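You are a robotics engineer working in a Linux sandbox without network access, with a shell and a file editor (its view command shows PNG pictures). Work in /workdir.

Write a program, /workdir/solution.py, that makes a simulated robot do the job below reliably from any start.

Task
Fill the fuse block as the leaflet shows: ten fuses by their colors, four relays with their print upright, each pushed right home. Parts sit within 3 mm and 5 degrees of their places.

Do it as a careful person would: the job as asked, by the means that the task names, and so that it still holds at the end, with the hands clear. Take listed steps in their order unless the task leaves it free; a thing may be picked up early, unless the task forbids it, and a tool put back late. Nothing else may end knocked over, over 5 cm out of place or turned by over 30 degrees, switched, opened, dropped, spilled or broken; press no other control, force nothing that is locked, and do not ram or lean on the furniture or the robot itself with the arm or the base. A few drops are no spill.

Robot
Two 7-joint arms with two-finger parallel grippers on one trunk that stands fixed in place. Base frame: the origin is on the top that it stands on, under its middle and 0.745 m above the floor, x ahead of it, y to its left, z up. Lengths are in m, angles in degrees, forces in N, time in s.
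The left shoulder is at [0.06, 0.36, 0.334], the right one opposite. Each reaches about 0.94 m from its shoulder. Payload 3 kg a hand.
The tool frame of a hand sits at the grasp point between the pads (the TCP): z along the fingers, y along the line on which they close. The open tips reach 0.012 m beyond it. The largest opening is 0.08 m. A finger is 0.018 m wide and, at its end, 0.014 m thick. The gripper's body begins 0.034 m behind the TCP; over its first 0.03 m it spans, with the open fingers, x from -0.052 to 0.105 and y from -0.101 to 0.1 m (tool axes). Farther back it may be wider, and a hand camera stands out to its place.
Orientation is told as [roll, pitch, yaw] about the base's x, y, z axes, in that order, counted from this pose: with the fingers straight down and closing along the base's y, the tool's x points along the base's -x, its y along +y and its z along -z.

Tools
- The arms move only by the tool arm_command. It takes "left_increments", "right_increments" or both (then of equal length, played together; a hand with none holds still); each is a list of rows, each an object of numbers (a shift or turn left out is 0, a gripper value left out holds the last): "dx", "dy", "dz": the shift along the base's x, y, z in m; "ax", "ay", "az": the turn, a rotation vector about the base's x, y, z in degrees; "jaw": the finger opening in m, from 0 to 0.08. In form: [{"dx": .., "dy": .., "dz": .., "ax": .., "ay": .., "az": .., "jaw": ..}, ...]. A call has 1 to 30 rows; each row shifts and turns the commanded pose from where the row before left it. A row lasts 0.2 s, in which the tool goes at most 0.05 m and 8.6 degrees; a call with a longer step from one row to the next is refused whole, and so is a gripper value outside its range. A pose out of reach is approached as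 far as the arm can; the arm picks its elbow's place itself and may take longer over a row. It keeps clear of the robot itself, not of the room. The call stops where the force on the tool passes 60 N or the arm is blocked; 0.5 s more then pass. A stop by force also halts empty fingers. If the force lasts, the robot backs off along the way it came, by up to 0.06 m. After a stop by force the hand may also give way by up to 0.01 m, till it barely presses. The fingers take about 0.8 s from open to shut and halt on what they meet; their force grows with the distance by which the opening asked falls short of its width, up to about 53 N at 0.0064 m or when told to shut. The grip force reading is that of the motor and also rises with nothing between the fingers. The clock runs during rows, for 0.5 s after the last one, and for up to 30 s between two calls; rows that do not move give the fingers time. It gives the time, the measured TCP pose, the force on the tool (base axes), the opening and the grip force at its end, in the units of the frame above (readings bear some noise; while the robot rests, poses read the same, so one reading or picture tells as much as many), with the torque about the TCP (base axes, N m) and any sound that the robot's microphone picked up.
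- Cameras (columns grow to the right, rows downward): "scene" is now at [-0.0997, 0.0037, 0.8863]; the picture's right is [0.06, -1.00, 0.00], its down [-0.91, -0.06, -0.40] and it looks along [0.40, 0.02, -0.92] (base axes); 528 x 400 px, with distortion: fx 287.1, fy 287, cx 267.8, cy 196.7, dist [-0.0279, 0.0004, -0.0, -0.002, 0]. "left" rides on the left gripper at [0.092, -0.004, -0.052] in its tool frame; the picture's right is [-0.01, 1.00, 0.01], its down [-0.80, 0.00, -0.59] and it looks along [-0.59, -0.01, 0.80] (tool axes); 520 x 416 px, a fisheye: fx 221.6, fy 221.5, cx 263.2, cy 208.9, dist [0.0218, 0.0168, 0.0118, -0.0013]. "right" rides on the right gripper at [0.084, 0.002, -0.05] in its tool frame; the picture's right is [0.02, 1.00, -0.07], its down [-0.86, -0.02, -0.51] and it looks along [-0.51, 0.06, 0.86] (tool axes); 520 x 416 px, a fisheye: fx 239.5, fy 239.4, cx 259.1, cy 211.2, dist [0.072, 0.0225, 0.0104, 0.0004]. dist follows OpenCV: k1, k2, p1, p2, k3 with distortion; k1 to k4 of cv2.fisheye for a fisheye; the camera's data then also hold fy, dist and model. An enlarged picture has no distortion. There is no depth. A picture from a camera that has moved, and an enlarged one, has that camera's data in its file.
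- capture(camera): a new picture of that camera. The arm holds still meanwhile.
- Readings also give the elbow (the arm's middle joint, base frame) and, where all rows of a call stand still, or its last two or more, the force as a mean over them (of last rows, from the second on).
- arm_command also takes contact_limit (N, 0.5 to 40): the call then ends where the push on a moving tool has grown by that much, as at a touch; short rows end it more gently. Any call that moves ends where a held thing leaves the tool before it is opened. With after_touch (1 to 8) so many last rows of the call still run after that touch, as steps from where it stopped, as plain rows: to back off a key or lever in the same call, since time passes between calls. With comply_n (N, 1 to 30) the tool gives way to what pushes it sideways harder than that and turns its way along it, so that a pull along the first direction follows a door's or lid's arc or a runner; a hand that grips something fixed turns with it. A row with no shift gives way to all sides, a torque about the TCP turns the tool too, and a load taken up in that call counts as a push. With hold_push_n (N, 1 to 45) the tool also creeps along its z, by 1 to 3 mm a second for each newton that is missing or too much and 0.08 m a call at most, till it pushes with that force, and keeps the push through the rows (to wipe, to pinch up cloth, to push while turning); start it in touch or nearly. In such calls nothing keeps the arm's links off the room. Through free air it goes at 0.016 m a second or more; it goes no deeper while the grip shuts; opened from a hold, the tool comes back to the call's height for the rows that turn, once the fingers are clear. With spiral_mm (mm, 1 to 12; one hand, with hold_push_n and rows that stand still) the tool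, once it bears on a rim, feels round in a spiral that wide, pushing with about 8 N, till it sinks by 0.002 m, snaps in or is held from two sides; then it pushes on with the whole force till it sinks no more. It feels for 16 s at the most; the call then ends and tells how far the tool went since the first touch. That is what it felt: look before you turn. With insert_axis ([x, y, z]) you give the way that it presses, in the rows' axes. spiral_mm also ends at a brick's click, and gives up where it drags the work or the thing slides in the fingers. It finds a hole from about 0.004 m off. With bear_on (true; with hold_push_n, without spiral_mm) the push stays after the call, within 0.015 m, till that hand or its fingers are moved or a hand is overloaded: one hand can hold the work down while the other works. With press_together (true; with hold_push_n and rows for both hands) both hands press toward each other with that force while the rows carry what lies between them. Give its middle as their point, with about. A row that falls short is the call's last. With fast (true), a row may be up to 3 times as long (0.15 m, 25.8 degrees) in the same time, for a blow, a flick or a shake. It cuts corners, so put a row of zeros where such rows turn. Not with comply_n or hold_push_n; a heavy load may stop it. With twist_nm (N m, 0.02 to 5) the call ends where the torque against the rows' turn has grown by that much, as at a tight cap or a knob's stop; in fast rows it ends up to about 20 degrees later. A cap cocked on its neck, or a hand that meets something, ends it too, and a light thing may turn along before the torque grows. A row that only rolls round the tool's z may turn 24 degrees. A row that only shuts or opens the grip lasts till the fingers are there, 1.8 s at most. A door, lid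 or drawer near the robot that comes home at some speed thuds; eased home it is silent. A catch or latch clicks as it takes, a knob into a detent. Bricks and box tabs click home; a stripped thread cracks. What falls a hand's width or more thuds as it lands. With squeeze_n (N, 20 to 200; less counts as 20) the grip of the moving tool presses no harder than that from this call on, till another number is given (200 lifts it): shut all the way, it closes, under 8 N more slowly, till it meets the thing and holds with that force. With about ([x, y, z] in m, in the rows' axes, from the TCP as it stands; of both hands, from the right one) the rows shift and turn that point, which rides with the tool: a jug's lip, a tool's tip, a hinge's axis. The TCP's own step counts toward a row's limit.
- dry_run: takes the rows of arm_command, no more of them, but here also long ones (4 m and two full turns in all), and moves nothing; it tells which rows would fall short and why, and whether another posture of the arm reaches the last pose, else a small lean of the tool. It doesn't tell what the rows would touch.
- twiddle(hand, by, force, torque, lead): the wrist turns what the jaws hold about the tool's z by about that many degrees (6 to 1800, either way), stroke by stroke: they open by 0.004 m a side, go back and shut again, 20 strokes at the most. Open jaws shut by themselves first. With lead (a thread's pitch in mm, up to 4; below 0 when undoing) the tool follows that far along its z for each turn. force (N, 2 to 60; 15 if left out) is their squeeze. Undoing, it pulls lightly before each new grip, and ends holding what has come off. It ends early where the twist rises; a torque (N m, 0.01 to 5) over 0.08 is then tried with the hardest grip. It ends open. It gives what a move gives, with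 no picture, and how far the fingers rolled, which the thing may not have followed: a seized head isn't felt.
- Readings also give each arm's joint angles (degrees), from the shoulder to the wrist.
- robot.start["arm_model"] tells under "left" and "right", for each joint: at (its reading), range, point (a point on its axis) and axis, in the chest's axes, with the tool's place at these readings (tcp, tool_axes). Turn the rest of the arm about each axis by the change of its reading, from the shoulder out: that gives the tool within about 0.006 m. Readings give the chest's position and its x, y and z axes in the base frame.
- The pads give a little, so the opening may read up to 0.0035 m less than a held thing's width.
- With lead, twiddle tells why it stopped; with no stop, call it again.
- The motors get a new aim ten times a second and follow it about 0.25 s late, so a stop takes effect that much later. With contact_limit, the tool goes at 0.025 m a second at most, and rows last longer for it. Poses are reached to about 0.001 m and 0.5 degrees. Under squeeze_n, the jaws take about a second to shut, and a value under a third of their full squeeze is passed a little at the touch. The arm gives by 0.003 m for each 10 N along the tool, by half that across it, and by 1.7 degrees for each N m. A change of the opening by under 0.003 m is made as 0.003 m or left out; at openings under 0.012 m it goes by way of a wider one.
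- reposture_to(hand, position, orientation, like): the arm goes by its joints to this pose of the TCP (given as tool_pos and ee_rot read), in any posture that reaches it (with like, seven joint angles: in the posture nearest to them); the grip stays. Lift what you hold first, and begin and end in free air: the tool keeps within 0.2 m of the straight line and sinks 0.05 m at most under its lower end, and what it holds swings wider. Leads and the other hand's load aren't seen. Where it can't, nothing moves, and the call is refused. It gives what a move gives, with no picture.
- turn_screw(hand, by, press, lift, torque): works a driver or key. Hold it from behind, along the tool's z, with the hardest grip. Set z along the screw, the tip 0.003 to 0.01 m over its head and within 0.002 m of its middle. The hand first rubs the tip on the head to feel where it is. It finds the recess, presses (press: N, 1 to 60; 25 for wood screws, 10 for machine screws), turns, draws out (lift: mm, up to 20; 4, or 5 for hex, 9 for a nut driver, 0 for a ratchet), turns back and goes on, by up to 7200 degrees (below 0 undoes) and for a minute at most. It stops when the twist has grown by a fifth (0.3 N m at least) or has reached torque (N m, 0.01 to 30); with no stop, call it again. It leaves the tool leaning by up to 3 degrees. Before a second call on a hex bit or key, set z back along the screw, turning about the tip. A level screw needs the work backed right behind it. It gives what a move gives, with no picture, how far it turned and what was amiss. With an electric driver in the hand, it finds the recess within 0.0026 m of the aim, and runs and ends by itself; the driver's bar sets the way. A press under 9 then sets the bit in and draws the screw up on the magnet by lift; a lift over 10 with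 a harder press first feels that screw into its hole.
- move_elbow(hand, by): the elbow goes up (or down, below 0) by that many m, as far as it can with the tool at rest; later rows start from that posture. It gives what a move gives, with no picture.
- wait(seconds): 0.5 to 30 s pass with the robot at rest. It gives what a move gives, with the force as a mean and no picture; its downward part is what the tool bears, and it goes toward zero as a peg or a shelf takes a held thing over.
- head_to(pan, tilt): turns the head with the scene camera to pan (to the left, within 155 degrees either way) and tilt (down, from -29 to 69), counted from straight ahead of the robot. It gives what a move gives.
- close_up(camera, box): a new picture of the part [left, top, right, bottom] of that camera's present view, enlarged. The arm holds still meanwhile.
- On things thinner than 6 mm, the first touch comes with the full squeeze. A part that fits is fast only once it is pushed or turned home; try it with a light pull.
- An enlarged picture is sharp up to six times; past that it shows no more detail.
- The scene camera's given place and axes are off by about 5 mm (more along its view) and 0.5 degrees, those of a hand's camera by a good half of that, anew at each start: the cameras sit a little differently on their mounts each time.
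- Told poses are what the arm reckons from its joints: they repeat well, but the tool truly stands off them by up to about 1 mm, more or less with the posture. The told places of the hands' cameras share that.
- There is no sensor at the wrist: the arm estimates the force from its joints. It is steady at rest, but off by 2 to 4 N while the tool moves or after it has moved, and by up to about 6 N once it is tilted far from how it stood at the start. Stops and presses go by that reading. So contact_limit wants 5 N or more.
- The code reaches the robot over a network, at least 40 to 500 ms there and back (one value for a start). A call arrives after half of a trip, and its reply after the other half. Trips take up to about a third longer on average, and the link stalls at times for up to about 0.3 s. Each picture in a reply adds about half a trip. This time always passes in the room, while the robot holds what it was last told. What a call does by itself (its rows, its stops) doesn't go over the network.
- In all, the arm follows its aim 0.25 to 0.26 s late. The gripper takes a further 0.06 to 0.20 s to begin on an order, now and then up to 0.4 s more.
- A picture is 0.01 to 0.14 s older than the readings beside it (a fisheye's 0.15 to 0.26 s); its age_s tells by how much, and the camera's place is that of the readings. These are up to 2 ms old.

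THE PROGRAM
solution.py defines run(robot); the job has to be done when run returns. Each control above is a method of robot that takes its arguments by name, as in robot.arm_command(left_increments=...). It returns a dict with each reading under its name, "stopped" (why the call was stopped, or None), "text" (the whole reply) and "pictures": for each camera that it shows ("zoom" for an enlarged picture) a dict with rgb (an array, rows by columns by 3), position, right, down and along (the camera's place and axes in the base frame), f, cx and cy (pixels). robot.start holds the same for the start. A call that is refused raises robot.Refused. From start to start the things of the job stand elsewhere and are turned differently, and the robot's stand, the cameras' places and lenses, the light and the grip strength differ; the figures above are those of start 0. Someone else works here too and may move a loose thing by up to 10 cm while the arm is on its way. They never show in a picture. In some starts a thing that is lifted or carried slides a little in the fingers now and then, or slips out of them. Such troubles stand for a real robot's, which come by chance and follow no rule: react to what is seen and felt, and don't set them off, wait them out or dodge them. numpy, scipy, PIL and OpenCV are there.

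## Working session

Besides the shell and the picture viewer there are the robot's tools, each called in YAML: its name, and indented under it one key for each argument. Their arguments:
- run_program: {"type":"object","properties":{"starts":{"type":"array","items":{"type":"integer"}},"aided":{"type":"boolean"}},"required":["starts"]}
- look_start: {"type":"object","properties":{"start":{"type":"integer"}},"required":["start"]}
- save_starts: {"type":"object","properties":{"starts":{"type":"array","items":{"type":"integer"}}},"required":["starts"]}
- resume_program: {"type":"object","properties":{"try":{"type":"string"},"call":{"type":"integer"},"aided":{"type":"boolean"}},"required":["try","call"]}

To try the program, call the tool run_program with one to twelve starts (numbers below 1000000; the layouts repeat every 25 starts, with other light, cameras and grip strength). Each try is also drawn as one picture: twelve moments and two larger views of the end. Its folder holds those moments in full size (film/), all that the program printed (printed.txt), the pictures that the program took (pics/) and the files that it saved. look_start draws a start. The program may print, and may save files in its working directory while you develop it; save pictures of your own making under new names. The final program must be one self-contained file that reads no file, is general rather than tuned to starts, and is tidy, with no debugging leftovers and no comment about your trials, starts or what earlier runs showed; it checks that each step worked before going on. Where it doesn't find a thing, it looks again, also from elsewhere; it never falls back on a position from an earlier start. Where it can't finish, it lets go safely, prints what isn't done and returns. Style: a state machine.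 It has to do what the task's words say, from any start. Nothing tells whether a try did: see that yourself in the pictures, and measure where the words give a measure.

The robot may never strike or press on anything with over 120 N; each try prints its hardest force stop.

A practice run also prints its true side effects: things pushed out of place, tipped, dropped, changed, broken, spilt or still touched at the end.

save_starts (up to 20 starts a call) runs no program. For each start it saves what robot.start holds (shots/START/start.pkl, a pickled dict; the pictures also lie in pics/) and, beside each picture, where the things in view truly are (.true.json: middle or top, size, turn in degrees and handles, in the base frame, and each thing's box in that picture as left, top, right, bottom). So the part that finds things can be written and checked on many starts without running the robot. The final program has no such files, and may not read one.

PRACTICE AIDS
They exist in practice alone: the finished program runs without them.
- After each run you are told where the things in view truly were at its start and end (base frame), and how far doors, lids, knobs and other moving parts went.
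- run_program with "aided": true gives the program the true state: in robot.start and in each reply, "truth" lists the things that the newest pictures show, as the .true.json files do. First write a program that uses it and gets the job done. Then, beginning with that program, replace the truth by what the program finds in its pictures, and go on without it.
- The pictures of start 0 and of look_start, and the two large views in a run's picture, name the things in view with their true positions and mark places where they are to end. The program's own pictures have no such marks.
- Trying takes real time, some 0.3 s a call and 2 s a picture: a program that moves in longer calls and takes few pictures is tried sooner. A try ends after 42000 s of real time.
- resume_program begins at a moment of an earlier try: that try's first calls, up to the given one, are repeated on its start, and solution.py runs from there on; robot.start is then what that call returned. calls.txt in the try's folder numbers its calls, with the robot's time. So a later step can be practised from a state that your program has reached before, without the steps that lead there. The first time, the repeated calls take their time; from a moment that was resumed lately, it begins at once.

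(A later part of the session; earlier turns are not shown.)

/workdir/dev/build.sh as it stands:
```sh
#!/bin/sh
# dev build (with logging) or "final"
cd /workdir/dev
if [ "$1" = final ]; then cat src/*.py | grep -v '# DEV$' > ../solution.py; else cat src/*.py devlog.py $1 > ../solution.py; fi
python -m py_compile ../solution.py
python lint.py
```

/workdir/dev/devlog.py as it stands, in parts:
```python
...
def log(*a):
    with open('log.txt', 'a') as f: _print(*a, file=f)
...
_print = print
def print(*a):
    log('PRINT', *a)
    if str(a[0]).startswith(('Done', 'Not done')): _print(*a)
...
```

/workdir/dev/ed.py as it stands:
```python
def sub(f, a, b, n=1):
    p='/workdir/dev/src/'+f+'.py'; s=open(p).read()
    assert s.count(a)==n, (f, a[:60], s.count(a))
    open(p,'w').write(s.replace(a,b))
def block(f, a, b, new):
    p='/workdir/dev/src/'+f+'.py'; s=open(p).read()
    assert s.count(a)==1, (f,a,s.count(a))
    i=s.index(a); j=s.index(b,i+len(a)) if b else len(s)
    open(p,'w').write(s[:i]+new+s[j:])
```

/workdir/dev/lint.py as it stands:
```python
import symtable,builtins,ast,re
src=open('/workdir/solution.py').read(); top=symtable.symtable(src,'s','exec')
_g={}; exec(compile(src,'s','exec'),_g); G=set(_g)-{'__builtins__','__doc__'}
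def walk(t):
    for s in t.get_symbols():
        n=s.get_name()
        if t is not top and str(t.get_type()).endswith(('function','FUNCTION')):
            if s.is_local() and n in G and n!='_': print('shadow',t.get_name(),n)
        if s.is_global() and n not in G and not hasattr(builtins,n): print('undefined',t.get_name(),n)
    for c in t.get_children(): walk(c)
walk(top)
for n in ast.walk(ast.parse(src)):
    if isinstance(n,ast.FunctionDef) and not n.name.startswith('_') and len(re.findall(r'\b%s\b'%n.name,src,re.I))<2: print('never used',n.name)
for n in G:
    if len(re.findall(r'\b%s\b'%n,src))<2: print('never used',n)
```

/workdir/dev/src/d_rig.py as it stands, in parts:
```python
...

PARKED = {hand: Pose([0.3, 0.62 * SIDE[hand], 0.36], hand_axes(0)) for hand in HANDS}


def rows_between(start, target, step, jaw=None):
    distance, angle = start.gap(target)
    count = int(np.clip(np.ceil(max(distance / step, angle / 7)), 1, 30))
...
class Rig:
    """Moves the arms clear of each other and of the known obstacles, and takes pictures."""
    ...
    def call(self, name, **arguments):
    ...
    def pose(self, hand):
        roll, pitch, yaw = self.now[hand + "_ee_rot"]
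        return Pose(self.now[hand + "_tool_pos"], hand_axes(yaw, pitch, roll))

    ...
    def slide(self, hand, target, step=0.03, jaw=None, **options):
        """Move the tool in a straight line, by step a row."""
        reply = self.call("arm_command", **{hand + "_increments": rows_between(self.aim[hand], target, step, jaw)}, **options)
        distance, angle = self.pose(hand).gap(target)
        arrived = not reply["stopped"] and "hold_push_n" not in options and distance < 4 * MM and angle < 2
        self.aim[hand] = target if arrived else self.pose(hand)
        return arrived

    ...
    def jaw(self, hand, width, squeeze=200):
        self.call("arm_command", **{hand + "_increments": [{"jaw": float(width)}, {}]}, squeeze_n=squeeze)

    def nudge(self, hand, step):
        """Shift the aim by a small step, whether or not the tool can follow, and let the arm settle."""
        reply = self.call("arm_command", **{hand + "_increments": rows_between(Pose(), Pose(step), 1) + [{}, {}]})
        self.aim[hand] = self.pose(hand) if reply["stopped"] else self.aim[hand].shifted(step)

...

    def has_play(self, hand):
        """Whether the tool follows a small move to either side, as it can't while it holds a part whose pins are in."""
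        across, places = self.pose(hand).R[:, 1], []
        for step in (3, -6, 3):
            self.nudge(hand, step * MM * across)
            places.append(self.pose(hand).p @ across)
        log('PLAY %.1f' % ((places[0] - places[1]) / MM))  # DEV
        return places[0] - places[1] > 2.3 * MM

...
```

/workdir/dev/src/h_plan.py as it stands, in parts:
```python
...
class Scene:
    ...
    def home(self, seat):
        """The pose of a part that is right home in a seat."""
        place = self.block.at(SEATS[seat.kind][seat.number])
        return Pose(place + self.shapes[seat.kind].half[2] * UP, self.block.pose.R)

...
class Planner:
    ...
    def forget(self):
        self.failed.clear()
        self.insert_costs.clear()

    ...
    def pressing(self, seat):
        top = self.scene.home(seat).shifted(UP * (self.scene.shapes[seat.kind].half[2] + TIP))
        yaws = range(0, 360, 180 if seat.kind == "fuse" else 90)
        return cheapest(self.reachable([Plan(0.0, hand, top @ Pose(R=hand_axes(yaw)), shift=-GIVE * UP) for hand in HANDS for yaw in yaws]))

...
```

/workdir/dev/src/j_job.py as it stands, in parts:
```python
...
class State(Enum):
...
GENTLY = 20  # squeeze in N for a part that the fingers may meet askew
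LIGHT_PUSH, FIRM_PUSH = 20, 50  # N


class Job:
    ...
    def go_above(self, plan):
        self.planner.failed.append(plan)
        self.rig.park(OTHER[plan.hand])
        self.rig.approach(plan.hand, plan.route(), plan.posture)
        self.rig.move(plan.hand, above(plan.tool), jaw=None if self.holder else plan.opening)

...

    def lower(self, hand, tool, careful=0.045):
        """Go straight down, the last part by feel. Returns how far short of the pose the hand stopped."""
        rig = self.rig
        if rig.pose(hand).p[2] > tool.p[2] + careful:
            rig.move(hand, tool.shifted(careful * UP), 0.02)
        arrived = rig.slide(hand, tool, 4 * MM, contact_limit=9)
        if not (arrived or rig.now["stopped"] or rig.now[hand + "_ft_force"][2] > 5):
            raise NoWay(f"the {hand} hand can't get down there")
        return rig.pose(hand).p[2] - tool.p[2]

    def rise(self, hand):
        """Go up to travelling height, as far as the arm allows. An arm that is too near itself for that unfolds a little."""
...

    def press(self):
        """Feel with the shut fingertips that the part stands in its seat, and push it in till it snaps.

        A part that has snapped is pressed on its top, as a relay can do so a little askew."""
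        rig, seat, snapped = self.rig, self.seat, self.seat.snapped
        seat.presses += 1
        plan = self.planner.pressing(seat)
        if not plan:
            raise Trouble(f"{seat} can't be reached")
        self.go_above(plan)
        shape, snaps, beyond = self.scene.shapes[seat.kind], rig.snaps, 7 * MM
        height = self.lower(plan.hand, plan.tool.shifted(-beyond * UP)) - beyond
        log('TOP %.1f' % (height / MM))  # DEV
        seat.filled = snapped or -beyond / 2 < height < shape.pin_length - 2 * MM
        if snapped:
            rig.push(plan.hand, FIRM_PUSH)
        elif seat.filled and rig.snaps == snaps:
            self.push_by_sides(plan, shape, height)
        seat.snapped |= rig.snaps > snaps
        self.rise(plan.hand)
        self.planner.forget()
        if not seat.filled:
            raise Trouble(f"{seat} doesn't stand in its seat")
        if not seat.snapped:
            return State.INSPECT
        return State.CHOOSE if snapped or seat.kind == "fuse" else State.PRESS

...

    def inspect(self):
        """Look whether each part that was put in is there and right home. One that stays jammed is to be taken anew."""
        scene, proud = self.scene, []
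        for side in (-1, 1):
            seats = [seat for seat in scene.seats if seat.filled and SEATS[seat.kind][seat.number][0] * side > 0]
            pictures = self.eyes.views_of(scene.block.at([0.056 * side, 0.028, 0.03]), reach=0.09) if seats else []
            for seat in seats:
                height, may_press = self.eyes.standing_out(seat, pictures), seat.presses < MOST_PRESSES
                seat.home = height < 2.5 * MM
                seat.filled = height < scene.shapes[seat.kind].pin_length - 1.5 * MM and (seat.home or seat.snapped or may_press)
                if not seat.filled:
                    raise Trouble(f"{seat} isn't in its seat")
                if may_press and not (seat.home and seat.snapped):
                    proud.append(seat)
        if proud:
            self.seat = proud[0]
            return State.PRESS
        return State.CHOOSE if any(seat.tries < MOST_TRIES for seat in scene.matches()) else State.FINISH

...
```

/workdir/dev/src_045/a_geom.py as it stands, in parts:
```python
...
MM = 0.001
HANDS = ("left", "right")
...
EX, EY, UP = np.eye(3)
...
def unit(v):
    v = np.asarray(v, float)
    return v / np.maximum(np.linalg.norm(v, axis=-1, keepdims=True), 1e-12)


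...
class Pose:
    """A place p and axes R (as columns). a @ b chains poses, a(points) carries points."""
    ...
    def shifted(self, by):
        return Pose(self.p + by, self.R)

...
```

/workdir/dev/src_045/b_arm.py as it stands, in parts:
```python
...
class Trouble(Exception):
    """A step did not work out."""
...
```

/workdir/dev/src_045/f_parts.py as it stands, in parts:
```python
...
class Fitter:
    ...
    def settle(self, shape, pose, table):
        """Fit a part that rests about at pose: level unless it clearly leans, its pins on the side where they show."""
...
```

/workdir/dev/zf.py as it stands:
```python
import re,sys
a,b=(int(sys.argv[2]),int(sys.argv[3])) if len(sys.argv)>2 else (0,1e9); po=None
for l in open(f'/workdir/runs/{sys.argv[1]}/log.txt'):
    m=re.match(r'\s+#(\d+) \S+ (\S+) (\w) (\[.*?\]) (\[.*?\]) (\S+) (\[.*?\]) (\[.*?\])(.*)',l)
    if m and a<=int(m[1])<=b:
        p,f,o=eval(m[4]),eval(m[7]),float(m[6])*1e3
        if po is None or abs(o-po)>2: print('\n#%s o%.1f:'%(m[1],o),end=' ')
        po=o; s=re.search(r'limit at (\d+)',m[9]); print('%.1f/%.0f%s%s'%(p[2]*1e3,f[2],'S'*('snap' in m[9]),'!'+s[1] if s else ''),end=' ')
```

```bash
cd /workdir/dev; cp -r src src_057; cat > /tmp/e.py <<'E'
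from ed import *
block('d_rig','    def nudge(self','    def has_play','''    def nudge(self, hand, *steps):
        """Shift the aim by these steps, a row each, whether or not the tool can follow, and let the arm settle."""
        rows = [row for step in steps for row in rows_between(Pose(), Pose(step), 1)]
        reply = self.call("arm_command", **{hand + "_increments": rows + [{}, {}]})
        self.aim[hand] = self.pose(hand) if reply["stopped"] else self.aim[hand].shifted(sum(steps))

    def push(self, hand, force):
        """Press down till a part snaps home or the push has reached force, and ease off. Returns the arm's flex for each newton.

        The arm flexes sideways under the push, which would jam the part, so each step gives way to that load."""
        rest, load, snaps = np.array(self.now[hand + "_ft_force"]) * [1, 1, 0], np.zeros(3), self.snaps
        for _ in range(round(0.45 * force)):
            self.nudge(hand, np.r_[0.2 * load[:2], -2] * MM)
            load = self.now[hand + "_ft_force"] - rest
            if self.now["stopped"] or self.snaps > snaps or load[2] > force:
                break
        flex = (self.aim[hand].p - self.pose(hand).p) / max(load[2], force)
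        self.slide(hand, self.pose(hand), 5 * MM)
        return np.clip(flex / MM, [-0.2, -0.2, -0.5], [0.2, 0.2, -0.25]) * MM

    def pulse(self, hand, flex):
        """Push on a part for an instant at a time, each time a little harder. Returns whether it gave way."""
        height, snaps, touch, back = self.pose(hand).p[2], self.snaps, 8, -0.045 * unit(flex)
        self.nudge(hand, touch * flex)
        for force in range(LIGHT_PUSH + 6, 70, 2):
            down = (force - touch) * flex
            self.nudge(hand, down, back, *[(6 * MM * UP - down - back) / 2] * 2, *[-2 * MM * UP] * 3)
            if self.snaps > snaps or self.pose(hand).p[2] < height - MM:
                return True
            if self.now["stopped"]:
                break
        return False

    def push_home(self, hand):
        """Push on a part till it snaps home.

        A stiff seat gives way all at once, and an arm that is flexed by a steady push would then strike the part down hard.
        So what a light push doesn't do is done by pulses, from which the hand is already backing off at that moment."""
        snaps = self.snaps
        for _ in range(4):
            flex = self.push(hand, LIGHT_PUSH)
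            if self.snaps > snaps or not self.pulse(hand, flex):
                break

''')
sub('d_rig','for hand in HANDS}\n\n\ndef rows_between','for hand in HANDS}\nLIGHT_PUSH, FIRM_PUSH = 20, 45  # N\n\n\ndef rows_between')
sub('j_job','LIGHT_PUSH, FIRM_PUSH = 20, 50  # N\n','')
block('j_job','    def press(self','    def inspect','''    def press(self):
        """Feel with the shut fingertips that the part stands in its seat, and press it right home."""
        rig, seat = self.rig, self.seat
        seat.presses += 1
        plan = self.planner.pressing(seat)
        if not plan:
            raise Trouble(f"{seat} can't be reached")
        self.go_above(plan)
        snaps, beyond = rig.snaps, 7 * MM
        height = self.lower(plan.hand, plan.tool.shifted(-beyond * UP), 0.03, 2 * MM) - beyond
        log('TOP %.1f' % (height / MM))  # DEV
        seat.filled = seat.snapped or -beyond / 2 < height < self.scene.shapes[seat.kind].pin_length - 2 * MM
        if seat.filled and not seat.snapped and rig.snaps == snaps and height > 1.5 * MM:
            rig.push_home(plan.hand)
        if seat.filled:
            # A part can snap while it still stands a little high or askew.
            rig.push(plan.hand, FIRM_PUSH)
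        seat.snapped |= rig.snaps > snaps
        self.rise(plan.hand)
        self.planner.forget()
        if not seat.filled:
            raise Trouble(f"{seat} doesn't stand in its seat")
        return State.CHOOSE if seat.snapped else State.INSPECT

''')
sub('j_job','def lower(self, hand, tool, careful=0.045):','def lower(self, hand, tool, careful=0.045, step=4 * MM):')
sub('j_job','''        arrived = rig.slide(hand, tool, 4 * MM, contact_limit=9)''','''        arrived = rig.slide(hand, tool, step, contact_limit=9)''')
E
PYTHONPATH=. python /tmp/e.py; grep -n "self.lower(" src/j_job.py; grep -h "^TOP" ../runs/054*/log.txt ../runs/044*/log.txt | awk '{print $2}' | sort -n | tr '\n' ' '
```

```text
207:            self.lower(hand, low)
235:        if abs(self.lower(hand, tool.shifted(-reach * UP)) - reach) > 4 * MM:
251:        if self.lower(hand, tool) > 2 * MM:
289:        if self.lower(hand, plan.tool, 0.035) > 7 * MM:
336:            if self.lower(hand, tool.shifted((pins + 2 * MM) * UP)) > 2 * MM:
368:        height = self.lower(plan.hand, plan.tool.shifted(-beyond * UP), 0.03, 2 * MM) - beyond
426:                self.lower(self.holder, Pose([*rig.pose(self.holder).p[:2], 0], rig.pose(self.holder).R), 0.12)
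-0.5 -0.4 -0.1 0.1 0.1 0.1 0.1 0.2 0.2 0.2 0.4 0.5 0.6 0.7 0.7 0.7 0.9 1.0 1.0 1.1 1.1 1.2 1.2 1.3 1.3 1.4 1.4 2.5 2.6 2.7 2.9 3.0 3.1 3.1 3.2 3.2 3.3 3.3 3.6 3.6 3.7 3.8 3.9 3.9 4.0 4.0 4.0 4.0 4.1 4.1 4.1 4.2 4.2 4.3 4.3 4.5 4.6 4.6 4.6 4.6 4.6 4.6 4.6 4.6 4.6 4.7 4.7 4.8 4.8 4.8 4.9 4.9 5.0 5.1 5.1 5.2 5.2 5.2 5.2 5.2 5.2 5.3 5.4 5.4 5.4 5.4 5.4 5.5 5.5 5.5 5.5 5.5 5.5 5.6 5.6 5.6 5.6 5.6 5.6 5.6 5.6 5.6 5.7 5.7 5.7 5.8 5.8 5.8 5.9 5.9 6.0 6.0 6.0 6.0 6.0 6.1 6.1 6.1 6.2 6.2 6.3 6.3 6.4 6.4 6.5 12.4 
```

```bash
cd /workdir/dev; python - <<'E'
from ed import *
sub('j_job','UP), 0.03, 2 * MM) - beyond','UP), 0.04, 2 * MM) - beyond')
E
cat > x_jab.py <<'E'

import re
class R2(Rig):
    def __init__(s, robot):
        s.robot = robot; s.mount = {}; s.now = robot.start; s.aim = {h: s.pose(h) for h in HANDS}; s.snaps = 0; s.peak = 0; s.ev = ''
    def call(s, name, **k):
        n = s.snaps; o = Rig.call(s, name, **k); s.peak = max([s.peak] + [int(x) for x in re.findall(r'limit at (\d+)', o['text'])])
        p = len(k.get('left_increments') or k.get('right_increments')) == 9 and 'contact_limit' not in k
        s.ev += ('P' if p else 'S') if s.snaps > n else 'p' if p else '.'
        return o
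def run(robot):
    rig = R2(robot); h = min(HANDS, key=lambda h: rig.pose(h).p[2]); out = []; top = None; first = rig.aim[h]
    def pull():
        grip = top.shifted(-0.011 * UP)
        rig.slide(h, top.shifted(0.02 * UP), 0.01); rig.jaw(h, 0.038); rig.slide(h, grip, 4 * MM); rig.jaw(h, 0)
        for i in range(16):
            rig.nudge(h, 2 * MM * UP)
            if rig.pose(h).p[2] > grip.p[2] + 0.005: break
        rig.slide(h, grip.shifted(0.007 * UP), 4 * MM); rig.push(h, 17); rig.jaw(h, 0.038); rig.slide(h, top.shifted(0.02 * UP), 0.01)
        rig.jaw(h, 0); rig.slide(h, top, 2 * MM, contact_limit=9)
    for k in range(12):
        rig.ev, n = '', rig.snaps; rig.push_home(h); ev = rig.ev; z = rig.pose(h).p[2]
        if rig.snaps > n: rig.push(h, FIRM_PUSH)
        out.append('%s %.1f %.1f!%d' % (ev, z / MM, rig.pose(h).p[2] / MM, rig.peak)); log('== RESULT', out[-1])
        if rig.peak > 85 or rig.snaps == n: break
        top = top or Pose([*first.p[:2], rig.pose(h).p[2]], first.R)
        pull()
    rig.slide(h, first.shifted(0.03 * UP), 0.01); _print(*out, sep='\n')
E
cd ..; dev/build.sh x_jab.py | grep -v "undefined top"
```

```text
(no output)
```

resume_program:
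  try: "054_start4002"
  call: 545
  aided: true

```text
start 4002: the program ran to its end; ended at 1082 s after 104 calls; force stops 1, the hardest at 67 N; side effects: none; picture: runs/059_start4002/film.png
truly, at the start (base frame, m): maxi fuse middle [0.287, -0.148, -0.004], turned 98.0 degrees; maxi fuse middle [0.116, -0.196, -0.004], turned 150.0 degrees; maxi fuse middle [0.185, -0.287, -0.004], turned 69.0 degrees; maxi fuse middle [0.226, -0.227, -0.004], turned 12.0 degrees; maxi fuse middle [0.183, -0.416, -0.004], turned -26.0 degrees; maxi fuse middle [0.343, -0.203, -0.004], turned 28.0 degrees; maxi fuse middle [0.365, -0.326, 0.013], turned -179.0 degrees; maxi fuse middle [0.364, -0.279, 0.013], turned 1.0 degrees; maxi fuse middle [0.364, -0.303, 0.013], turned 1.0 degrees; maxi fuse middle [0.365, -0.35, 0.013], turned -179.0 degrees; cube relay middle [0.204, -0.62, 0.005], turned 18.0 degrees; cube relay middle [0.125, -0.672, 0.005], turned -45.0 degrees; cube relay middle [0.198, -0.565, 0.005], turned -86.0 degrees; cube relay middle [0.366, -0.788, 0.016], turned -176.0 degrees; leaflet middle [0.64, 0.117, 0.127], turned -91.0 degrees; outlet nut middle [0.455, -0.101, -0.003], turned -43.0 degrees
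truly, at the end (base frame, m): maxi fuse middle [0.287, -0.148, -0.004], turned 98.0 degrees; maxi fuse middle [0.116, -0.196, -0.004], turned 150.0 degrees; maxi fuse middle [0.185, -0.287, -0.004], turned 69.0 degrees; maxi fuse middle [0.226, -0.227, -0.004], turned 12.0 degrees; maxi fuse middle [0.343, -0.203, -0.004], turned 28.0 degrees; maxi fuse middle [0.365, -0.326, 0.013], turned -179.0 degrees; maxi fuse middle [0.364, -0.279, 0.013], turned 1.0 degrees; maxi fuse middle [0.364, -0.303, 0.013], turned 1.0 degrees; maxi fuse middle [0.365, -0.35, 0.013], turned -179.0 degrees; cube relay middle [0.349, -0.524, 0.037], turned -1.0 degrees; cube relay middle [0.351, -0.418, 0.037], turned -1.0 degrees; cube relay middle [0.198, -0.565, 0.005], turned -86.0 degrees; cube relay middle [0.35, -0.471, 0.037], turned -1.0 degrees; leaflet middle [0.559, -0.463, 0.127], turned -92.0 degrees; fuse holder middle [0.333, -0.303, 0.0], turned -89.0 degrees; relay holder middle [0.343, -0.757, 0.0], turned -101.0 degrees
......pppppppppp...S. 66.6 66.6!0
......ppppppp..S. 66.9 66.7!0
.....ppppppp 66.6 66.6!67
```

```bash
cd /workdir/dev; python zf.py 059_start4002; echo; tail -18 ../runs/059_start4002/log.txt | cut -c1-230
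```

```text
#1 o0.0: 72.6/7 72.5/13 72.4/18 71.6/22 71.7/1 71.7/10 71.8/10 71.8/11 71.8/10 71.7/11 71.7/11 71.8/10 71.9/10 71.9/10 71.9/11 70.6/4 70.5/10 70.5/16 69.1/18 66.5/18S 66.6/1 66.5/7 66.5/12 66.5/19 66.5/25 66.5/30 66.5/35 66.5/41 66.5/47 66.6/1 86.3/0 
#32 o38.0: 86.2/0 55.6/0 
#34 o26.0: 55.7/0 55.7/-3 55.7/-10 55.8/-16 57.8/-18 60.1/-18 67.3/-0 64.6/7 63.7/10 62.9/13 61.7/14 61.1/18 61.2/-0 
#47 o38.0: 61.2/-0 85.8/-1 
#49 o0.0: 85.7/-0 72.4/1 72.4/7 72.3/13 72.2/18 71.6/22 71.7/1 71.7/10 71.7/11 71.6/11 71.7/11 71.7/11 71.6/11 71.7/12 68.9/2 68.8/10 68.8/16 67.0/18S 66.9/1 66.8/10 66.5/18 66.5/26 66.5/33 66.5/41 66.5/48 66.7/8 85.8/0 
#76 o38.0: 85.7/0 54.9/1 
#78 o26.0: 55.0/1 55.0/-7 55.3/-14 56.4/-17 57.5/-18 59.7/-18 
#84 o0.0: 69.0/0 67.0/18 66.5/24 66.5/20 
#88 o38.0: 66.5/1 81.5/-1 
#90 o0.0: 82.0/-0 67.3/1 66.6/10 66.6/17 66.6/26 66.7/2 66.6/10 66.3/10 66.3/11 66.3/8 66.8/11 66.8/14 66.8/15 
#103 o9.4: 66.6/9!67 
#104 o0.0: 101.2/-0 
   #88 1052.5 arm_c r [0.3508, -0.5253, 0.0665] [0.0, -0.1, -1.1] 0.038 [0.5, 0.9, 1.2] [-52, 5, 19, 166, -11, 8, -20]  
   #89 1053.8 arm_c r [0.348, -0.523, 0.0815] [0.1, 0.2, -0.8] 0.038 [0.9, 1.4, -0.6] [-53, 0, 23, 167, -1, 11, -27]  
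   #90 1055.3 arm_c r [0.348, -0.5231, 0.082] [0.1, 0.3, -0.8] 0.0 [0.9, 1.8, -0.4] [-53, 0, 23, 167, -1, 11, -27]  
   #91 1057.6 arm_c r [0.3495, -0.5239, 0.0673] [0.1, 0.3, -0.8] 0.0 [1.1, 1.3, 1.3] [-52, 5, 19, 166, -11, 9, -20]  
   #92 1058.8 arm_c r [0.3495, -0.5238, 0.0666] [0.0, 0.1, -0.8] 0.0 [-0.8, 2.5, 9.6] [-52, 5, 19, 166, -12, 8, -20]  
   #93 1060.1 arm_c r [0.3495, -0.5238, 0.0666] [0.0, 0.0, -0.7] 0.0 [0.5, 3.2, 17.4] [-52, 5, 19, 166, -12, 8, -20]  
   #94 1061.4 arm_c r [0.3494, -0.5238, 0.0666] [-0.1, 0.0, -0.7] 0.0 [-1.6, 4.3, 26.0] [-52, 5, 19, 166, -12, 8, -20]  
   #95 1062.5 arm_c r [0.3495, -0.5238, 0.0667] [0.1, 0.3, -0.8] 0.0 [1.4, 1.0, 2.0] [-52, 5, 19, 166, -11, 8, -20]  
   #96 1063.8 arm_c r [0.3494, -0.5237, 0.0666] [0.0, 0.1, -0.8] 0.0 [-1.3, 2.4, 10.0] [-52, 5, 19, 166, -12, 8, -20]  
   #97 1066.3 arm_c r [0.3486, -0.5239, 0.0663] [0.0, 0.1, -0.9] 0.0 [-1.6, 3.5, 10.5] [-55, 5, 21, 166, -13, 8, -19]  
   #98 1068.8 arm_c r [0.3489, -0.5235, 0.0663] [0.0, 0.1, -0.8] 0.0 [-2.8, 2.4, 11.2] [-58, 5, 24, 166, -15, 8, -17]  
   #99 1071.5 arm_c r [0.349, -0.5239, 0.0663] [0.0, 0.1, -0.8] 0.0 [-1.0, 2.1, 8.5] [-61, 5, 27, 166, -17, 8, -16]  
   #100 1074.1 arm_c r [0.3493, -0.5234, 0.0668] [-0.1, 0.0, -0.8] 0.0 [-2.4, 2.7, 11.3] [-69, 6, 33, 166, -23, 9, -12]  
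   #101 1076.8 arm_c r [0.3493, -0.5238, 0.0668] [-0.2, 0.0, -0.7] 0.0 [-1.8, 0.9, 14.3] [-73, 6, 37, 166, -26, 9, -9]  
   #102 1079.6 arm_c r [0.349, -0.5235, 0.0668] [-0.1, 0.0, -0.8] 0.0 [-3.3, 3.7, 15.2] [-78, 7, 41, 165, -30, 9, -7]  
   #103 1080.7 arm_c r [0.3492, -0.5253, 0.0666] [-0.2, 0.0, -0.9] 0.0094 [-2.3, -1.0, 9.1] [-78, 7, 40, 165, -30, 9, -7]  stopped in row 2 (right hand): the force on the tool passed its limit at 67 N 
== RESULT .....ppppppp 66.6 66.6!67
   #104 1082.2 arm_c r [0.3492, -0.5221, 0.1012] [-0.2, 0.0, -0.7] 0.0 [0.7, 2.2, -0.5] [-84, -7, 62, 167, 22, 17, -44]  
```

```bash
cd /workdir/dev; python - <<'E'
import re
pq=None;pt=0
for l in open('/workdir/runs/059_start4002/log.txt'):
    m=re.match(r'\s+#(\d+) (\S+) (\S+) (\w) (\[.*?\]) (\[.*?\]) (\S+) (\[.*?\]) (\[.*?\])(.*)',l)
    if m:
        q=eval(m[9]); t=float(m[2])
        if pq is None or abs(q[0]-pq[0])>1 or 2.3<t-pt<3.2: print(m[1],'%.1f'%(t-pt),m[5],q)
        pq=q;pt=t
E
grep -n "JOINT_MARGIN =" src/*.py; python - <<'E'
import pickle
s=pickle.load(open('/workdir/shots/0/start.pkl','rb'))
print([j['range'] for j in s['arm_model']['right']['joints']] if 'joints' in s['arm_model']['right'] else s['arm_model']['right'].keys())
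E
```

```text
1 917.7 [0.3491, -0.5241, 0.0726] [-31, 3, 1, 167, 0, 9, -28]
7 2.5 [0.3489, -0.5238, 0.0718] [-31, 3, 1, 167, 0, 9, -28]
8 2.4 [0.3488, -0.5237, 0.0718] [-30, 3, 1, 167, 0, 9, -28]
9 2.5 [0.3489, -0.5238, 0.0718] [-30, 3, 1, 167, 0, 9, -28]
10 2.5 [0.3489, -0.5236, 0.0717] [-30, 3, 1, 167, 0, 9, -28]
11 2.5 [0.3489, -0.5234, 0.0717] [-30, 3, 0, 167, 0, 9, -28]
12 2.4 [0.3487, -0.5233, 0.0718] [-30, 3, 0, 167, 0, 9, -28]
13 2.5 [0.3485, -0.5237, 0.0719] [-30, 3, 0, 167, 0, 9, -28]
14 2.4 [0.349, -0.5238, 0.0719] [-30, 3, 0, 167, 0, 9, -28]
15 2.5 [0.3489, -0.5236, 0.0719] [-29, 3, 0, 167, 0, 9, -28]
16 2.5 [0.3487, -0.5235, 0.0706] [-36, 3, 5, 167, -2, 8, -26]
50 2.8 [0.3488, -0.5234, 0.0724] [-35, 3, 5, 167, -3, 9, -26]
57 2.5 [0.3482, -0.5241, 0.0717] [-35, 3, 5, 167, -2, 8, -27]
58 2.4 [0.348, -0.5237, 0.0716] [-36, 3, 6, 167, -2, 8, -27]
59 2.5 [0.3479, -0.5241, 0.0717] [-37, 3, 7, 167, -2, 8, -27]
60 2.4 [0.3479, -0.5238, 0.0717] [-38, 3, 8, 167, -2, 8, -26]
61 2.5 [0.3481, -0.5237, 0.0716] [-39, 3, 9, 167, -3, 9, -26]
62 2.4 [0.3484, -0.5239, 0.0717] [-48, 3, 16, 167, -6, 9, -24]
63 2.5 [0.3484, -0.5234, 0.0689] [-51, 4, 18, 167, -9, 8, -22]
75 1.3 [0.3491, -0.524, 0.0858] [-52, 0, 22, 168, 0, 11, -28]
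77 2.3 [0.3499, -0.524, 0.0549] [-47, 8, 12, 166, -18, 5, -15]
84 1.9 [0.3502, -0.5245, 0.069] [-52, 4, 19, 166, -10, 8, -21]
97 2.5 [0.3486, -0.5239, 0.0663] [-55, 5, 21, 166, -13, 8, -19]
98 2.5 [0.3489, -0.5235, 0.0663] [-58, 5, 24, 166, -15, 8, -17]
99 2.7 [0.349, -0.5239, 0.0663] [-61, 5, 27, 166, -17, 8, -16]
100 2.6 [0.3493, -0.5234, 0.0668] [-69, 6, 33, 166, -23, 9, -12]
101 2.7 [0.3493, -0.5238, 0.0668] [-73, 6, 37, 166, -26, 9, -9]
102 2.8 [0.349, -0.5235, 0.0668] [-78, 7, 41, 165, -30, 9, -7]
104 1.5 [0.3492, -0.5221, 0.1012] [-84, -7, 62, 167, 22, 17, -44]
src/b_arm.py:109:JOINT_MARGIN = np.array([[6, 6, 6, 34, 6, 2.5, 8], [6, 6, 6, 2.5, 6, 8, 8]], float)
dict_keys(['at', 'range', 'point', 'axis', 'slides', 'tcp', 'tool_axes'])
```

```bash
cd /workdir/dev; python - <<'E'
from ed import *
sub('d_rig','-0.045 * unit(flex)','-0.04 * unit(flex)')
E
cd ..; dev/build.sh | grep -v "undefined top"; cd dev; OMP_NUM_THREADS=1 timeout 400 python sim.py 012_start0 2>&1 | tail -3; cd ..; tail -3 solution.py
```

```text
    height = self.lower(plan.hand, plan.tool.shifted(-beyond * UP), 0.04, 2 * MM) - beyond
             ~~~~~~~~~~^^^^^^^^^^^^^^^^^^^^^^^^^^^^^^^^^^^^^^^^^^^^^^^^^^^^^^^^^^
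TypeError: SimJob.lower() takes from 3 to 4 positional arguments but 5 were given
        self._saved = 1; pickle.dump(dict(self.rig.robot.start), open('start.pkl', 'wb'))
    return _choose(self)
Job.choose = _saving
```

run_program:
  starts: [4002,1024,211,4023,4011,4016,3004]

```text
start 4002: the program ran to its end; ended at 2269 s after 1351 calls; force stops 0; side effects: none; picture: runs/060_start4002/film.png
truly, at the start (base frame, m): maxi fuse middle [0.287, -0.148, -0.004], turned 98.0 degrees; maxi fuse middle [0.116, -0.196, -0.004], turned 150.0 degrees; maxi fuse middle [0.185, -0.287, -0.004], turned 69.0 degrees; maxi fuse middle [0.226, -0.227, -0.004], turned 12.0 degrees; maxi fuse middle [0.183, -0.416, -0.004], turned -26.0 degrees; maxi fuse middle [0.343, -0.203, -0.004], turned 28.0 degrees; maxi fuse middle [0.365, -0.326, 0.013], turned -179.0 degrees; maxi fuse middle [0.364, -0.279, 0.013], turned 1.0 degrees; maxi fuse middle [0.364, -0.303, 0.013], turned 1.0 degrees; maxi fuse middle [0.365, -0.35, 0.013], turned -179.0 degrees; cube relay middle [0.204, -0.62, 0.005], turned 18.0 degrees; cube relay middle [0.125, -0.672, 0.005], turned -45.0 degrees; cube relay middle [0.198, -0.565, 0.005], turned -86.0 degrees; cube relay middle [0.366, -0.788, 0.016], turned -176.0 degrees; leaflet middle [0.64, 0.117, 0.127], turned -91.0 degrees; outlet nut middle [0.455, -0.101, -0.003], turned -43.0 degrees
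truly, at the end (base frame, m): maxi fuse middle [0.296, -0.423, 0.034], turned 179.0 degrees; maxi fuse middle [0.295, -0.486, 0.034], turned 179.0 degrees; maxi fuse middle [0.293, -0.569, 0.034], turned -1.0 degrees; maxi fuse middle [0.294, -0.528, 0.034], turned 179.0 degrees; maxi fuse middle [0.295, -0.465, 0.034], turned 179.0 degrees; maxi fuse middle [0.293, -0.549, 0.034], turned 179.0 degrees; maxi fuse middle [0.296, -0.403, 0.034], turned -1.0 degrees; maxi fuse middle [0.295, -0.507, 0.034], turned 179.0 degrees; maxi fuse middle [0.293, -0.59, 0.034], turned 179.0 degrees; maxi fuse middle [0.296, -0.444, 0.034], turned 179.0 degrees; cube relay middle [0.349, -0.524, 0.037], turned -1.0 degrees; cube relay middle [0.351, -0.418, 0.037], turned 0.0 degrees; cube relay middle [0.348, -0.577, 0.037], turned -1.0 degrees; cube relay middle [0.35, -0.471, 0.037], turned 0.0 degrees; relay holder middle [0.343, -0.757, 0.0], turned -101.0 degrees; leaflet middle [0.559, -0.463, 0.127], turned -92.0 degrees
Done: all fuses and relays are right home.

start 1024: the program ran to its end; ended at 1888 s after 1243 calls; force stops 0; side effects: none; picture: runs/060_start1024/film.png
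truly, at the start (base frame, m): maxi fuse middle [0.264, 0.048, 0.001], turned -166.0 degrees; maxi fuse middle [0.196, 0.241, 0.001], turned -8.0 degrees; maxi fuse middle [0.337, 0.12, 0.018], turned 180.0 degrees; maxi fuse middle [0.169, 0.023, 0.001], turned -46.0 degrees; maxi fuse middle [0.401, 0.144, 0.018], turned 180.0 degrees; maxi fuse middle [0.318, 0.251, 0.001], turned 120.0 degrees; maxi fuse middle [0.4, 0.12, 0.018], turned 175.0 degrees; maxi fuse middle [0.4, 0.096, 0.018], turned -177.0 degrees; maxi fuse middle [0.337, 0.073, 0.018], turned 0.0 degrees; maxi fuse middle [0.444, 0.021, 0.001], turned -170.0 degrees; cube relay middle [0.208, -0.305, 0.021], turned -39.0 degrees; cube relay middle [0.201, -0.356, 0.021], turned 123.0 degrees; cube relay middle [0.437, -0.251, 0.01], turned 55.0 degrees; cube relay middle [0.331, -0.283, 0.01], turned 19.0 degrees; outlet nut middle [0.532, 0.361, 0.002], turned -92.0 degrees; outlet nut middle [0.471, 0.348, 0.002], turned -141.0 degrees
truly, at the end (base frame, m): maxi fuse middle [0.315, -0.097, 0.04], turned 178.0 degrees; maxi fuse middle [0.312, -0.181, 0.04], turned 178.0 degrees; maxi fuse middle [0.318, -0.034, 0.041], turned 178.0 degrees; maxi fuse middle [0.314, -0.139, 0.041], turned -2.0 degrees; maxi fuse middle [0.316, -0.076, 0.04], turned 178.0 degrees; maxi fuse middle [0.313, -0.16, 0.04], turned 178.0 degrees; maxi fuse middle [0.318, -0.012, 0.04], turned 178.0 degrees; maxi fuse middle [0.314, -0.118, 0.04], turned 178.0 degrees; maxi fuse middle [0.311, -0.202, 0.04], turned -2.0 degrees; maxi fuse middle [0.317, -0.055, 0.041], turned 178.0 degrees; cube relay middle [0.369, -0.136, 0.042], turned -2.0 degrees; cube relay middle [0.367, -0.19, 0.042], turned -3.0 degrees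; cube relay middle [0.373, -0.029, 0.042], turned -2.0 degrees; cube relay middle [0.371, -0.082, 0.042], turned -2.0 degrees; scrap dish middle [0.309, 0.684, 0.012], turned -56.0 degrees; water outlet middle [0.483, 0.53, 0.021], turned -100.0 degrees
Done: all fuses and relays are right home.

start 211: the program ran to its end; ended at 3546 s after 2282 calls; force stops 0; side effects: none; picture: runs/060_start211/film.png
truly, at the start (base frame, m): maxi fuse middle [0.303, 0.098, 0.013], turned 168.0 degrees; maxi fuse middle [0.425, -0.12, -0.004], turned -132.0 degrees; maxi fuse middle [0.253, 0.005, -0.004], turned 45.0 degrees; maxi fuse middle [0.536, 0.023, -0.004], turned -39.0 degrees; maxi fuse middle [0.461, -0.016, -0.004], turned 89.0 degrees; maxi fuse middle [0.397, 0.044, -0.004], turned -172.0 degrees; maxi fuse middle [0.411, -0.042, -0.004], turned -134.0 degrees; cube relay middle [0.173, -0.303, 0.005], turned -112.0 degrees; cube relay middle [0.414, -0.362, 0.005], turned 63.0 degrees; cube relay middle [0.388, -0.44, 0.005], turned 161.0 degrees; leaflet middle [0.567, -0.283, 0.128], turned -98.0 degrees; relay holder middle [0.265, -0.368, 0.0], turned -97.0 degrees; outlet nut middle [0.449, 0.234, -0.003], turned -143.0 degrees; outlet nut middle [0.487, 0.299, -0.003], turned -111.0 degrees; leaflet middle [0.664, 0.435, 0.128], turned -96.0 degrees; rusty thermostat middle [0.393, 0.281, 0.023], turned -126.0 degrees
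truly, at the end (base frame, m): maxi fuse middle [0.26, -0.221, 0.035], turned -6.0 degrees; maxi fuse middle [0.269, -0.136, 0.035], turned -6.0 degrees; maxi fuse middle [0.275, -0.072, 0.036], turned -6.0 degrees; maxi fuse middle [0.271, -0.115, 0.035], turned 174.0 degrees; maxi fuse middle [0.264, -0.179, 0.035], turned 174.0 degrees; maxi fuse middle [0.262, -0.2, 0.036], turned 174.0 degrees; maxi fuse middle [0.277, -0.051, 0.035], turned 174.0 degrees; maxi fuse middle [0.267, -0.158, 0.035], turned 174.0 degrees; maxi fuse middle [0.258, -0.243, 0.036], turned 174.0 degrees; maxi fuse middle [0.273, -0.094, 0.035], turned 174.0 degrees; cube relay middle [0.321, -0.18, 0.038], turned -6.0 degrees; cube relay middle [0.332, -0.071, 0.038], turned -5.0 degrees; cube relay middle [0.315, -0.234, 0.038], turned -6.0 degrees; cube relay middle [0.326, -0.126, 0.038], turned -6.0 degrees; scrap dish middle [0.357, 0.64, 0.006], turned -51.0 degrees; carrier gasket middle [0.51, 0.684, -0.005], turned -50.0 degrees
Done: all fuses and relays are right home.

start 4023: the program ran to its end; ended at 2856 s after 1771 calls; force stops 4, the hardest at 82 N; side effects: none; picture: runs/060_start4023/film.png
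truly, at the start (base frame, m): maxi fuse middle [0.242, 0.148, -0.005], turned 33.0 degrees; maxi fuse middle [0.13, 0.057, -0.005], turned -111.0 degrees; maxi fuse middle [0.212, 0.001, -0.005], turned 40.0 degrees; maxi fuse middle [0.363, -0.028, 0.013], turned -3.0 degrees; maxi fuse middle [0.233, -0.156, -0.005], turned 58.0 degrees; maxi fuse middle [0.301, 0.0, 0.013], turned 176.0 degrees; maxi fuse middle [0.402, 0.154, -0.005], turned 58.0 degrees; maxi fuse middle [0.483, -0.013, -0.005], turned 179.0 degrees; maxi fuse middle [0.365, -0.004, 0.013], turned 176.0 degrees; maxi fuse middle [0.37, 0.068, 0.013], turned 176.0 degrees; cube relay middle [0.292, -0.345, 0.004], turned 112.0 degrees; cube relay middle [0.28, -0.454, 0.016], turned 161.0 degrees; cube relay middle [0.448, -0.388, 0.004], turned -159.0 degrees; cube relay middle [0.503, -0.418, 0.004], turned -89.0 degrees; leaflet middle [0.618, -0.158, 0.124], turned -96.0 degrees; outlet nut middle [0.487, 0.169, -0.004], turned -83.0 degrees
truly, at the end (base frame, m): maxi fuse middle [0.302, -0.266, 0.034], turned 178.0 degrees; maxi fuse middle [0.306, -0.181, 0.034], turned 178.0 degrees; maxi fuse middle [0.309, -0.118, 0.034], turned -2.0 degrees; maxi fuse middle [0.307, -0.16, 0.034], turned -2.0 degrees; maxi fuse middle [0.304, -0.223, 0.034], turned 178.0 degrees; maxi fuse middle [0.31, -0.096, 0.034], turned 178.0 degrees; maxi fuse middle [0.303, -0.245, 0.034], turned 178.0 degrees; maxi fuse middle [0.305, -0.202, 0.034], turned 178.0 degrees; maxi fuse middle [0.308, -0.139, 0.034], turned 178.0 degrees; maxi fuse middle [0.301, -0.287, 0.034], turned 178.0 degrees; cube relay middle [0.36, -0.221, 0.037], turned -2.0 degrees; cube relay middle [0.358, -0.275, 0.037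], turned -3.0 degrees; cube relay middle [0.365, -0.113, 0.037], turned -2.0 degrees; cube relay middle [0.362, -0.167, 0.037], turned -3.0 degrees; scrap dish middle [0.333, 0.638, 0.007], turned -41.0 degrees; relay holder middle [0.316, -0.44, 0.0], turned -110.0 degrees
Done: all fuses and relays are right home.

start 4011: the program ran to its end; ended at 2215 s after 1245 calls; force stops 0; side effects: none; picture: runs/060_start4011/film.png
truly, at the start (base frame, m): maxi fuse middle [0.303, 0.098, 0.013], turned 167.0 degrees; maxi fuse middle [0.249, 0.14, 0.013], turned 163.0 degrees; maxi fuse middle [0.256, 0.163, 0.013], turned 163.0 degrees; maxi fuse middle [0.425, -0.12, -0.004], turned -132.0 degrees; maxi fuse middle [0.253, 0.005, -0.004], turned 45.0 degrees; maxi fuse middle [0.536, 0.023, -0.004], turned -39.0 degrees; maxi fuse middle [0.474, -0.009, -0.004], turned 114.0 degrees; maxi fuse middle [0.242, 0.116, 0.013], turned 163.0 degrees; maxi fuse middle [0.397, 0.044, -0.004], turned -172.0 degrees; maxi fuse middle [0.411, -0.042, -0.004], turned -134.0 degrees; cube relay middle [0.173, -0.303, 0.005], turned -112.0 degrees; cube relay middle [0.414, -0.362, 0.005], turned 63.0 degrees; cube relay middle [0.388, -0.44, 0.005], turned 161.0 degrees; leaflet middle [0.567, -0.283, 0.128], turned -98.0 degrees; outlet nut middle [0.449, 0.234, -0.003], turned -143.0 degrees; outlet nut middle [0.487, 0.299, -0.003], turned -111.0 degrees
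truly, at the end (base frame, m): maxi fuse middle [0.26, -0.221, 0.035], turned -6.0 degrees; maxi fuse middle [0.275, -0.072, 0.035], turned 174.0 degrees; maxi fuse middle [0.269, -0.136, 0.035], turned -6.0 degrees; maxi fuse middle [0.264, -0.179, 0.036], turned 174.0 degrees; maxi fuse middle [0.271, -0.115, 0.035], turned -6.0 degrees; maxi fuse middle [0.262, -0.2, 0.035], turned 174.0 degrees; maxi fuse middle [0.278, -0.051, 0.035], turned 174.0 degrees; maxi fuse middle [0.266, -0.157, 0.035], turned 174.0 degrees; maxi fuse middle [0.273, -0.094, 0.035], turned 174.0 degrees; maxi fuse middle [0.257, -0.243, 0.036], turned 174.0 degrees; cube relay middle [0.321, -0.18, 0.038], turned -6.0 degrees; cube relay middle [0.332, -0.071, 0.038], turned -6.0 degrees; cube relay middle [0.315, -0.234, 0.038], turned -6.0 degrees; cube relay middle [0.326, -0.125, 0.038], turned -6.0 degrees; scrap dish middle [0.357, 0.64, 0.006], turned -51.0 degrees; carrier gasket middle [0.51, 0.684, -0.005], turned -50.0 degrees
Done: all fuses and relays are right home.

start 4016: the program ran to its end; ended at 1646 s after 1031 calls; force stops 0; side effects: none; picture: runs/060_start4016/film.png
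truly, at the start (base frame, m): 
truly, at the end (base frame, m): maxi fuse middle [0.306, -0.027, 0.04], turned -177.0 degrees; maxi fuse middle [0.31, -0.091, 0.04], turned -177.0 degrees; maxi fuse middle [0.315, -0.176, 0.04], turned -177.0 degrees; maxi fuse middle [0.309, -0.07, 0.04], turned -177.0 degrees; maxi fuse middle [0.312, -0.133, 0.04], turned -177.0 degrees; maxi fuse middle [0.313, -0.154, 0.04], turned -177.0 degrees; maxi fuse middle [0.305, -0.006, 0.04], turned -177.0 degrees; maxi fuse middle [0.311, -0.112, 0.041], turned 3.0 degrees; maxi fuse middle [0.307, -0.049, 0.04], turned -177.0 degrees; maxi fuse middle [0.316, -0.197, 0.04], turned -177.0 degrees; cube relay middle [0.368, -0.125, 0.043], turned 3.0 degrees; cube relay middle [0.361, -0.017, 0.043], turned 4.0 degrees; cube relay middle [0.371, -0.179, 0.043], turned 3.0 degrees; cube relay middle [0.365, -0.071, 0.043], turned 3.0 degrees; scrap dish middle [0.255, 0.733, 0.012], turned -102.0 degrees; carrier gasket middle [0.385, 0.7, 0.001], turned -34.0 degrees
Done: all fuses and relays are right home.

start 3004: the program ran to its end; ended at 2481 s after 1314 calls; force stops 0; side effects: none; picture: runs/060_start3004/film.png
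truly, at the start (base frame, m): maxi fuse middle [0.166, 0.147, -0.004], turned -129.0 degrees; maxi fuse middle [0.322, 0.113, 0.015], turned -169.0 degrees; maxi fuse middle [0.145, -0.059, -0.004], turned 7.0 degrees; maxi fuse middle [0.38, 0.23, -0.004], turned 116.0 degrees; maxi fuse middle [0.4, 0.203, -0.004], turned -78.0 degrees; maxi fuse middle [0.433, 0.153, -0.004], turned -179.0 degrees; maxi fuse middle [0.256, 0.1, 0.015], turned -169.0 degrees; maxi fuse middle [0.327, 0.088, 0.015], turned 6.0 degrees; cube relay middle [0.181, -0.218, 0.006], turned 125.0 degrees; cube relay middle [0.226, -0.341, 0.018], turned -3.0 degrees; cube relay middle [0.347, -0.253, 0.006], turned -130.0 degrees; cube relay middle [0.381, -0.352, 0.006], turned -54.0 degrees; leaflet middle [0.514, -0.088, 0.121], turned -85.0 degrees; outlet nut middle [0.43, 0.355, -0.003], turned -109.0 degrees; outlet nut middle [0.387, 0.294, -0.003], turned -104.0 degrees; rusty thermostat middle [0.306, 0.37, 0.025], turned -106.0 degrees
truly, at the end (base frame, m): maxi fuse middle [0.269, -0.006, 0.038], turned -176.0 degrees; maxi fuse middle [0.274, -0.074, 0.037], turned -176.0 degrees; maxi fuse middle [0.28, -0.164, 0.037], turned -176.0 degrees; maxi fuse middle [0.277, -0.119, 0.037], turned -176.0 degrees; maxi fuse middle [0.272, -0.051, 0.038], turned 4.0 degrees; maxi fuse middle [0.267, 0.016, 0.038], turned -176.0 degrees; maxi fuse middle [0.278, -0.141, 0.038], turned -176.0 degrees; maxi fuse middle [0.275, -0.096, 0.038], turned -176.0 degrees; maxi fuse middle [0.27, -0.029, 0.038], turned -176.0 degrees; maxi fuse middle [0.281, -0.186, 0.038], turned 4.0 degrees; cube relay middle [0.335, -0.11, 0.04], turned 4.0 degrees; cube relay middle [0.327, 0.005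, 0.04], turned 4.0 degrees; cube relay middle [0.339, -0.167, 0.041], turned 4.0 degrees; cube relay middle [0.331, -0.052, 0.041], turned 3.0 degrees; water outlet middle [0.37, 0.516, 0.016], turned -133.0 degrees; carrier gasket middle [0.347, 0.678, -0.004], turned -34.0 degrees
Done: all fuses and relays are right home.
```

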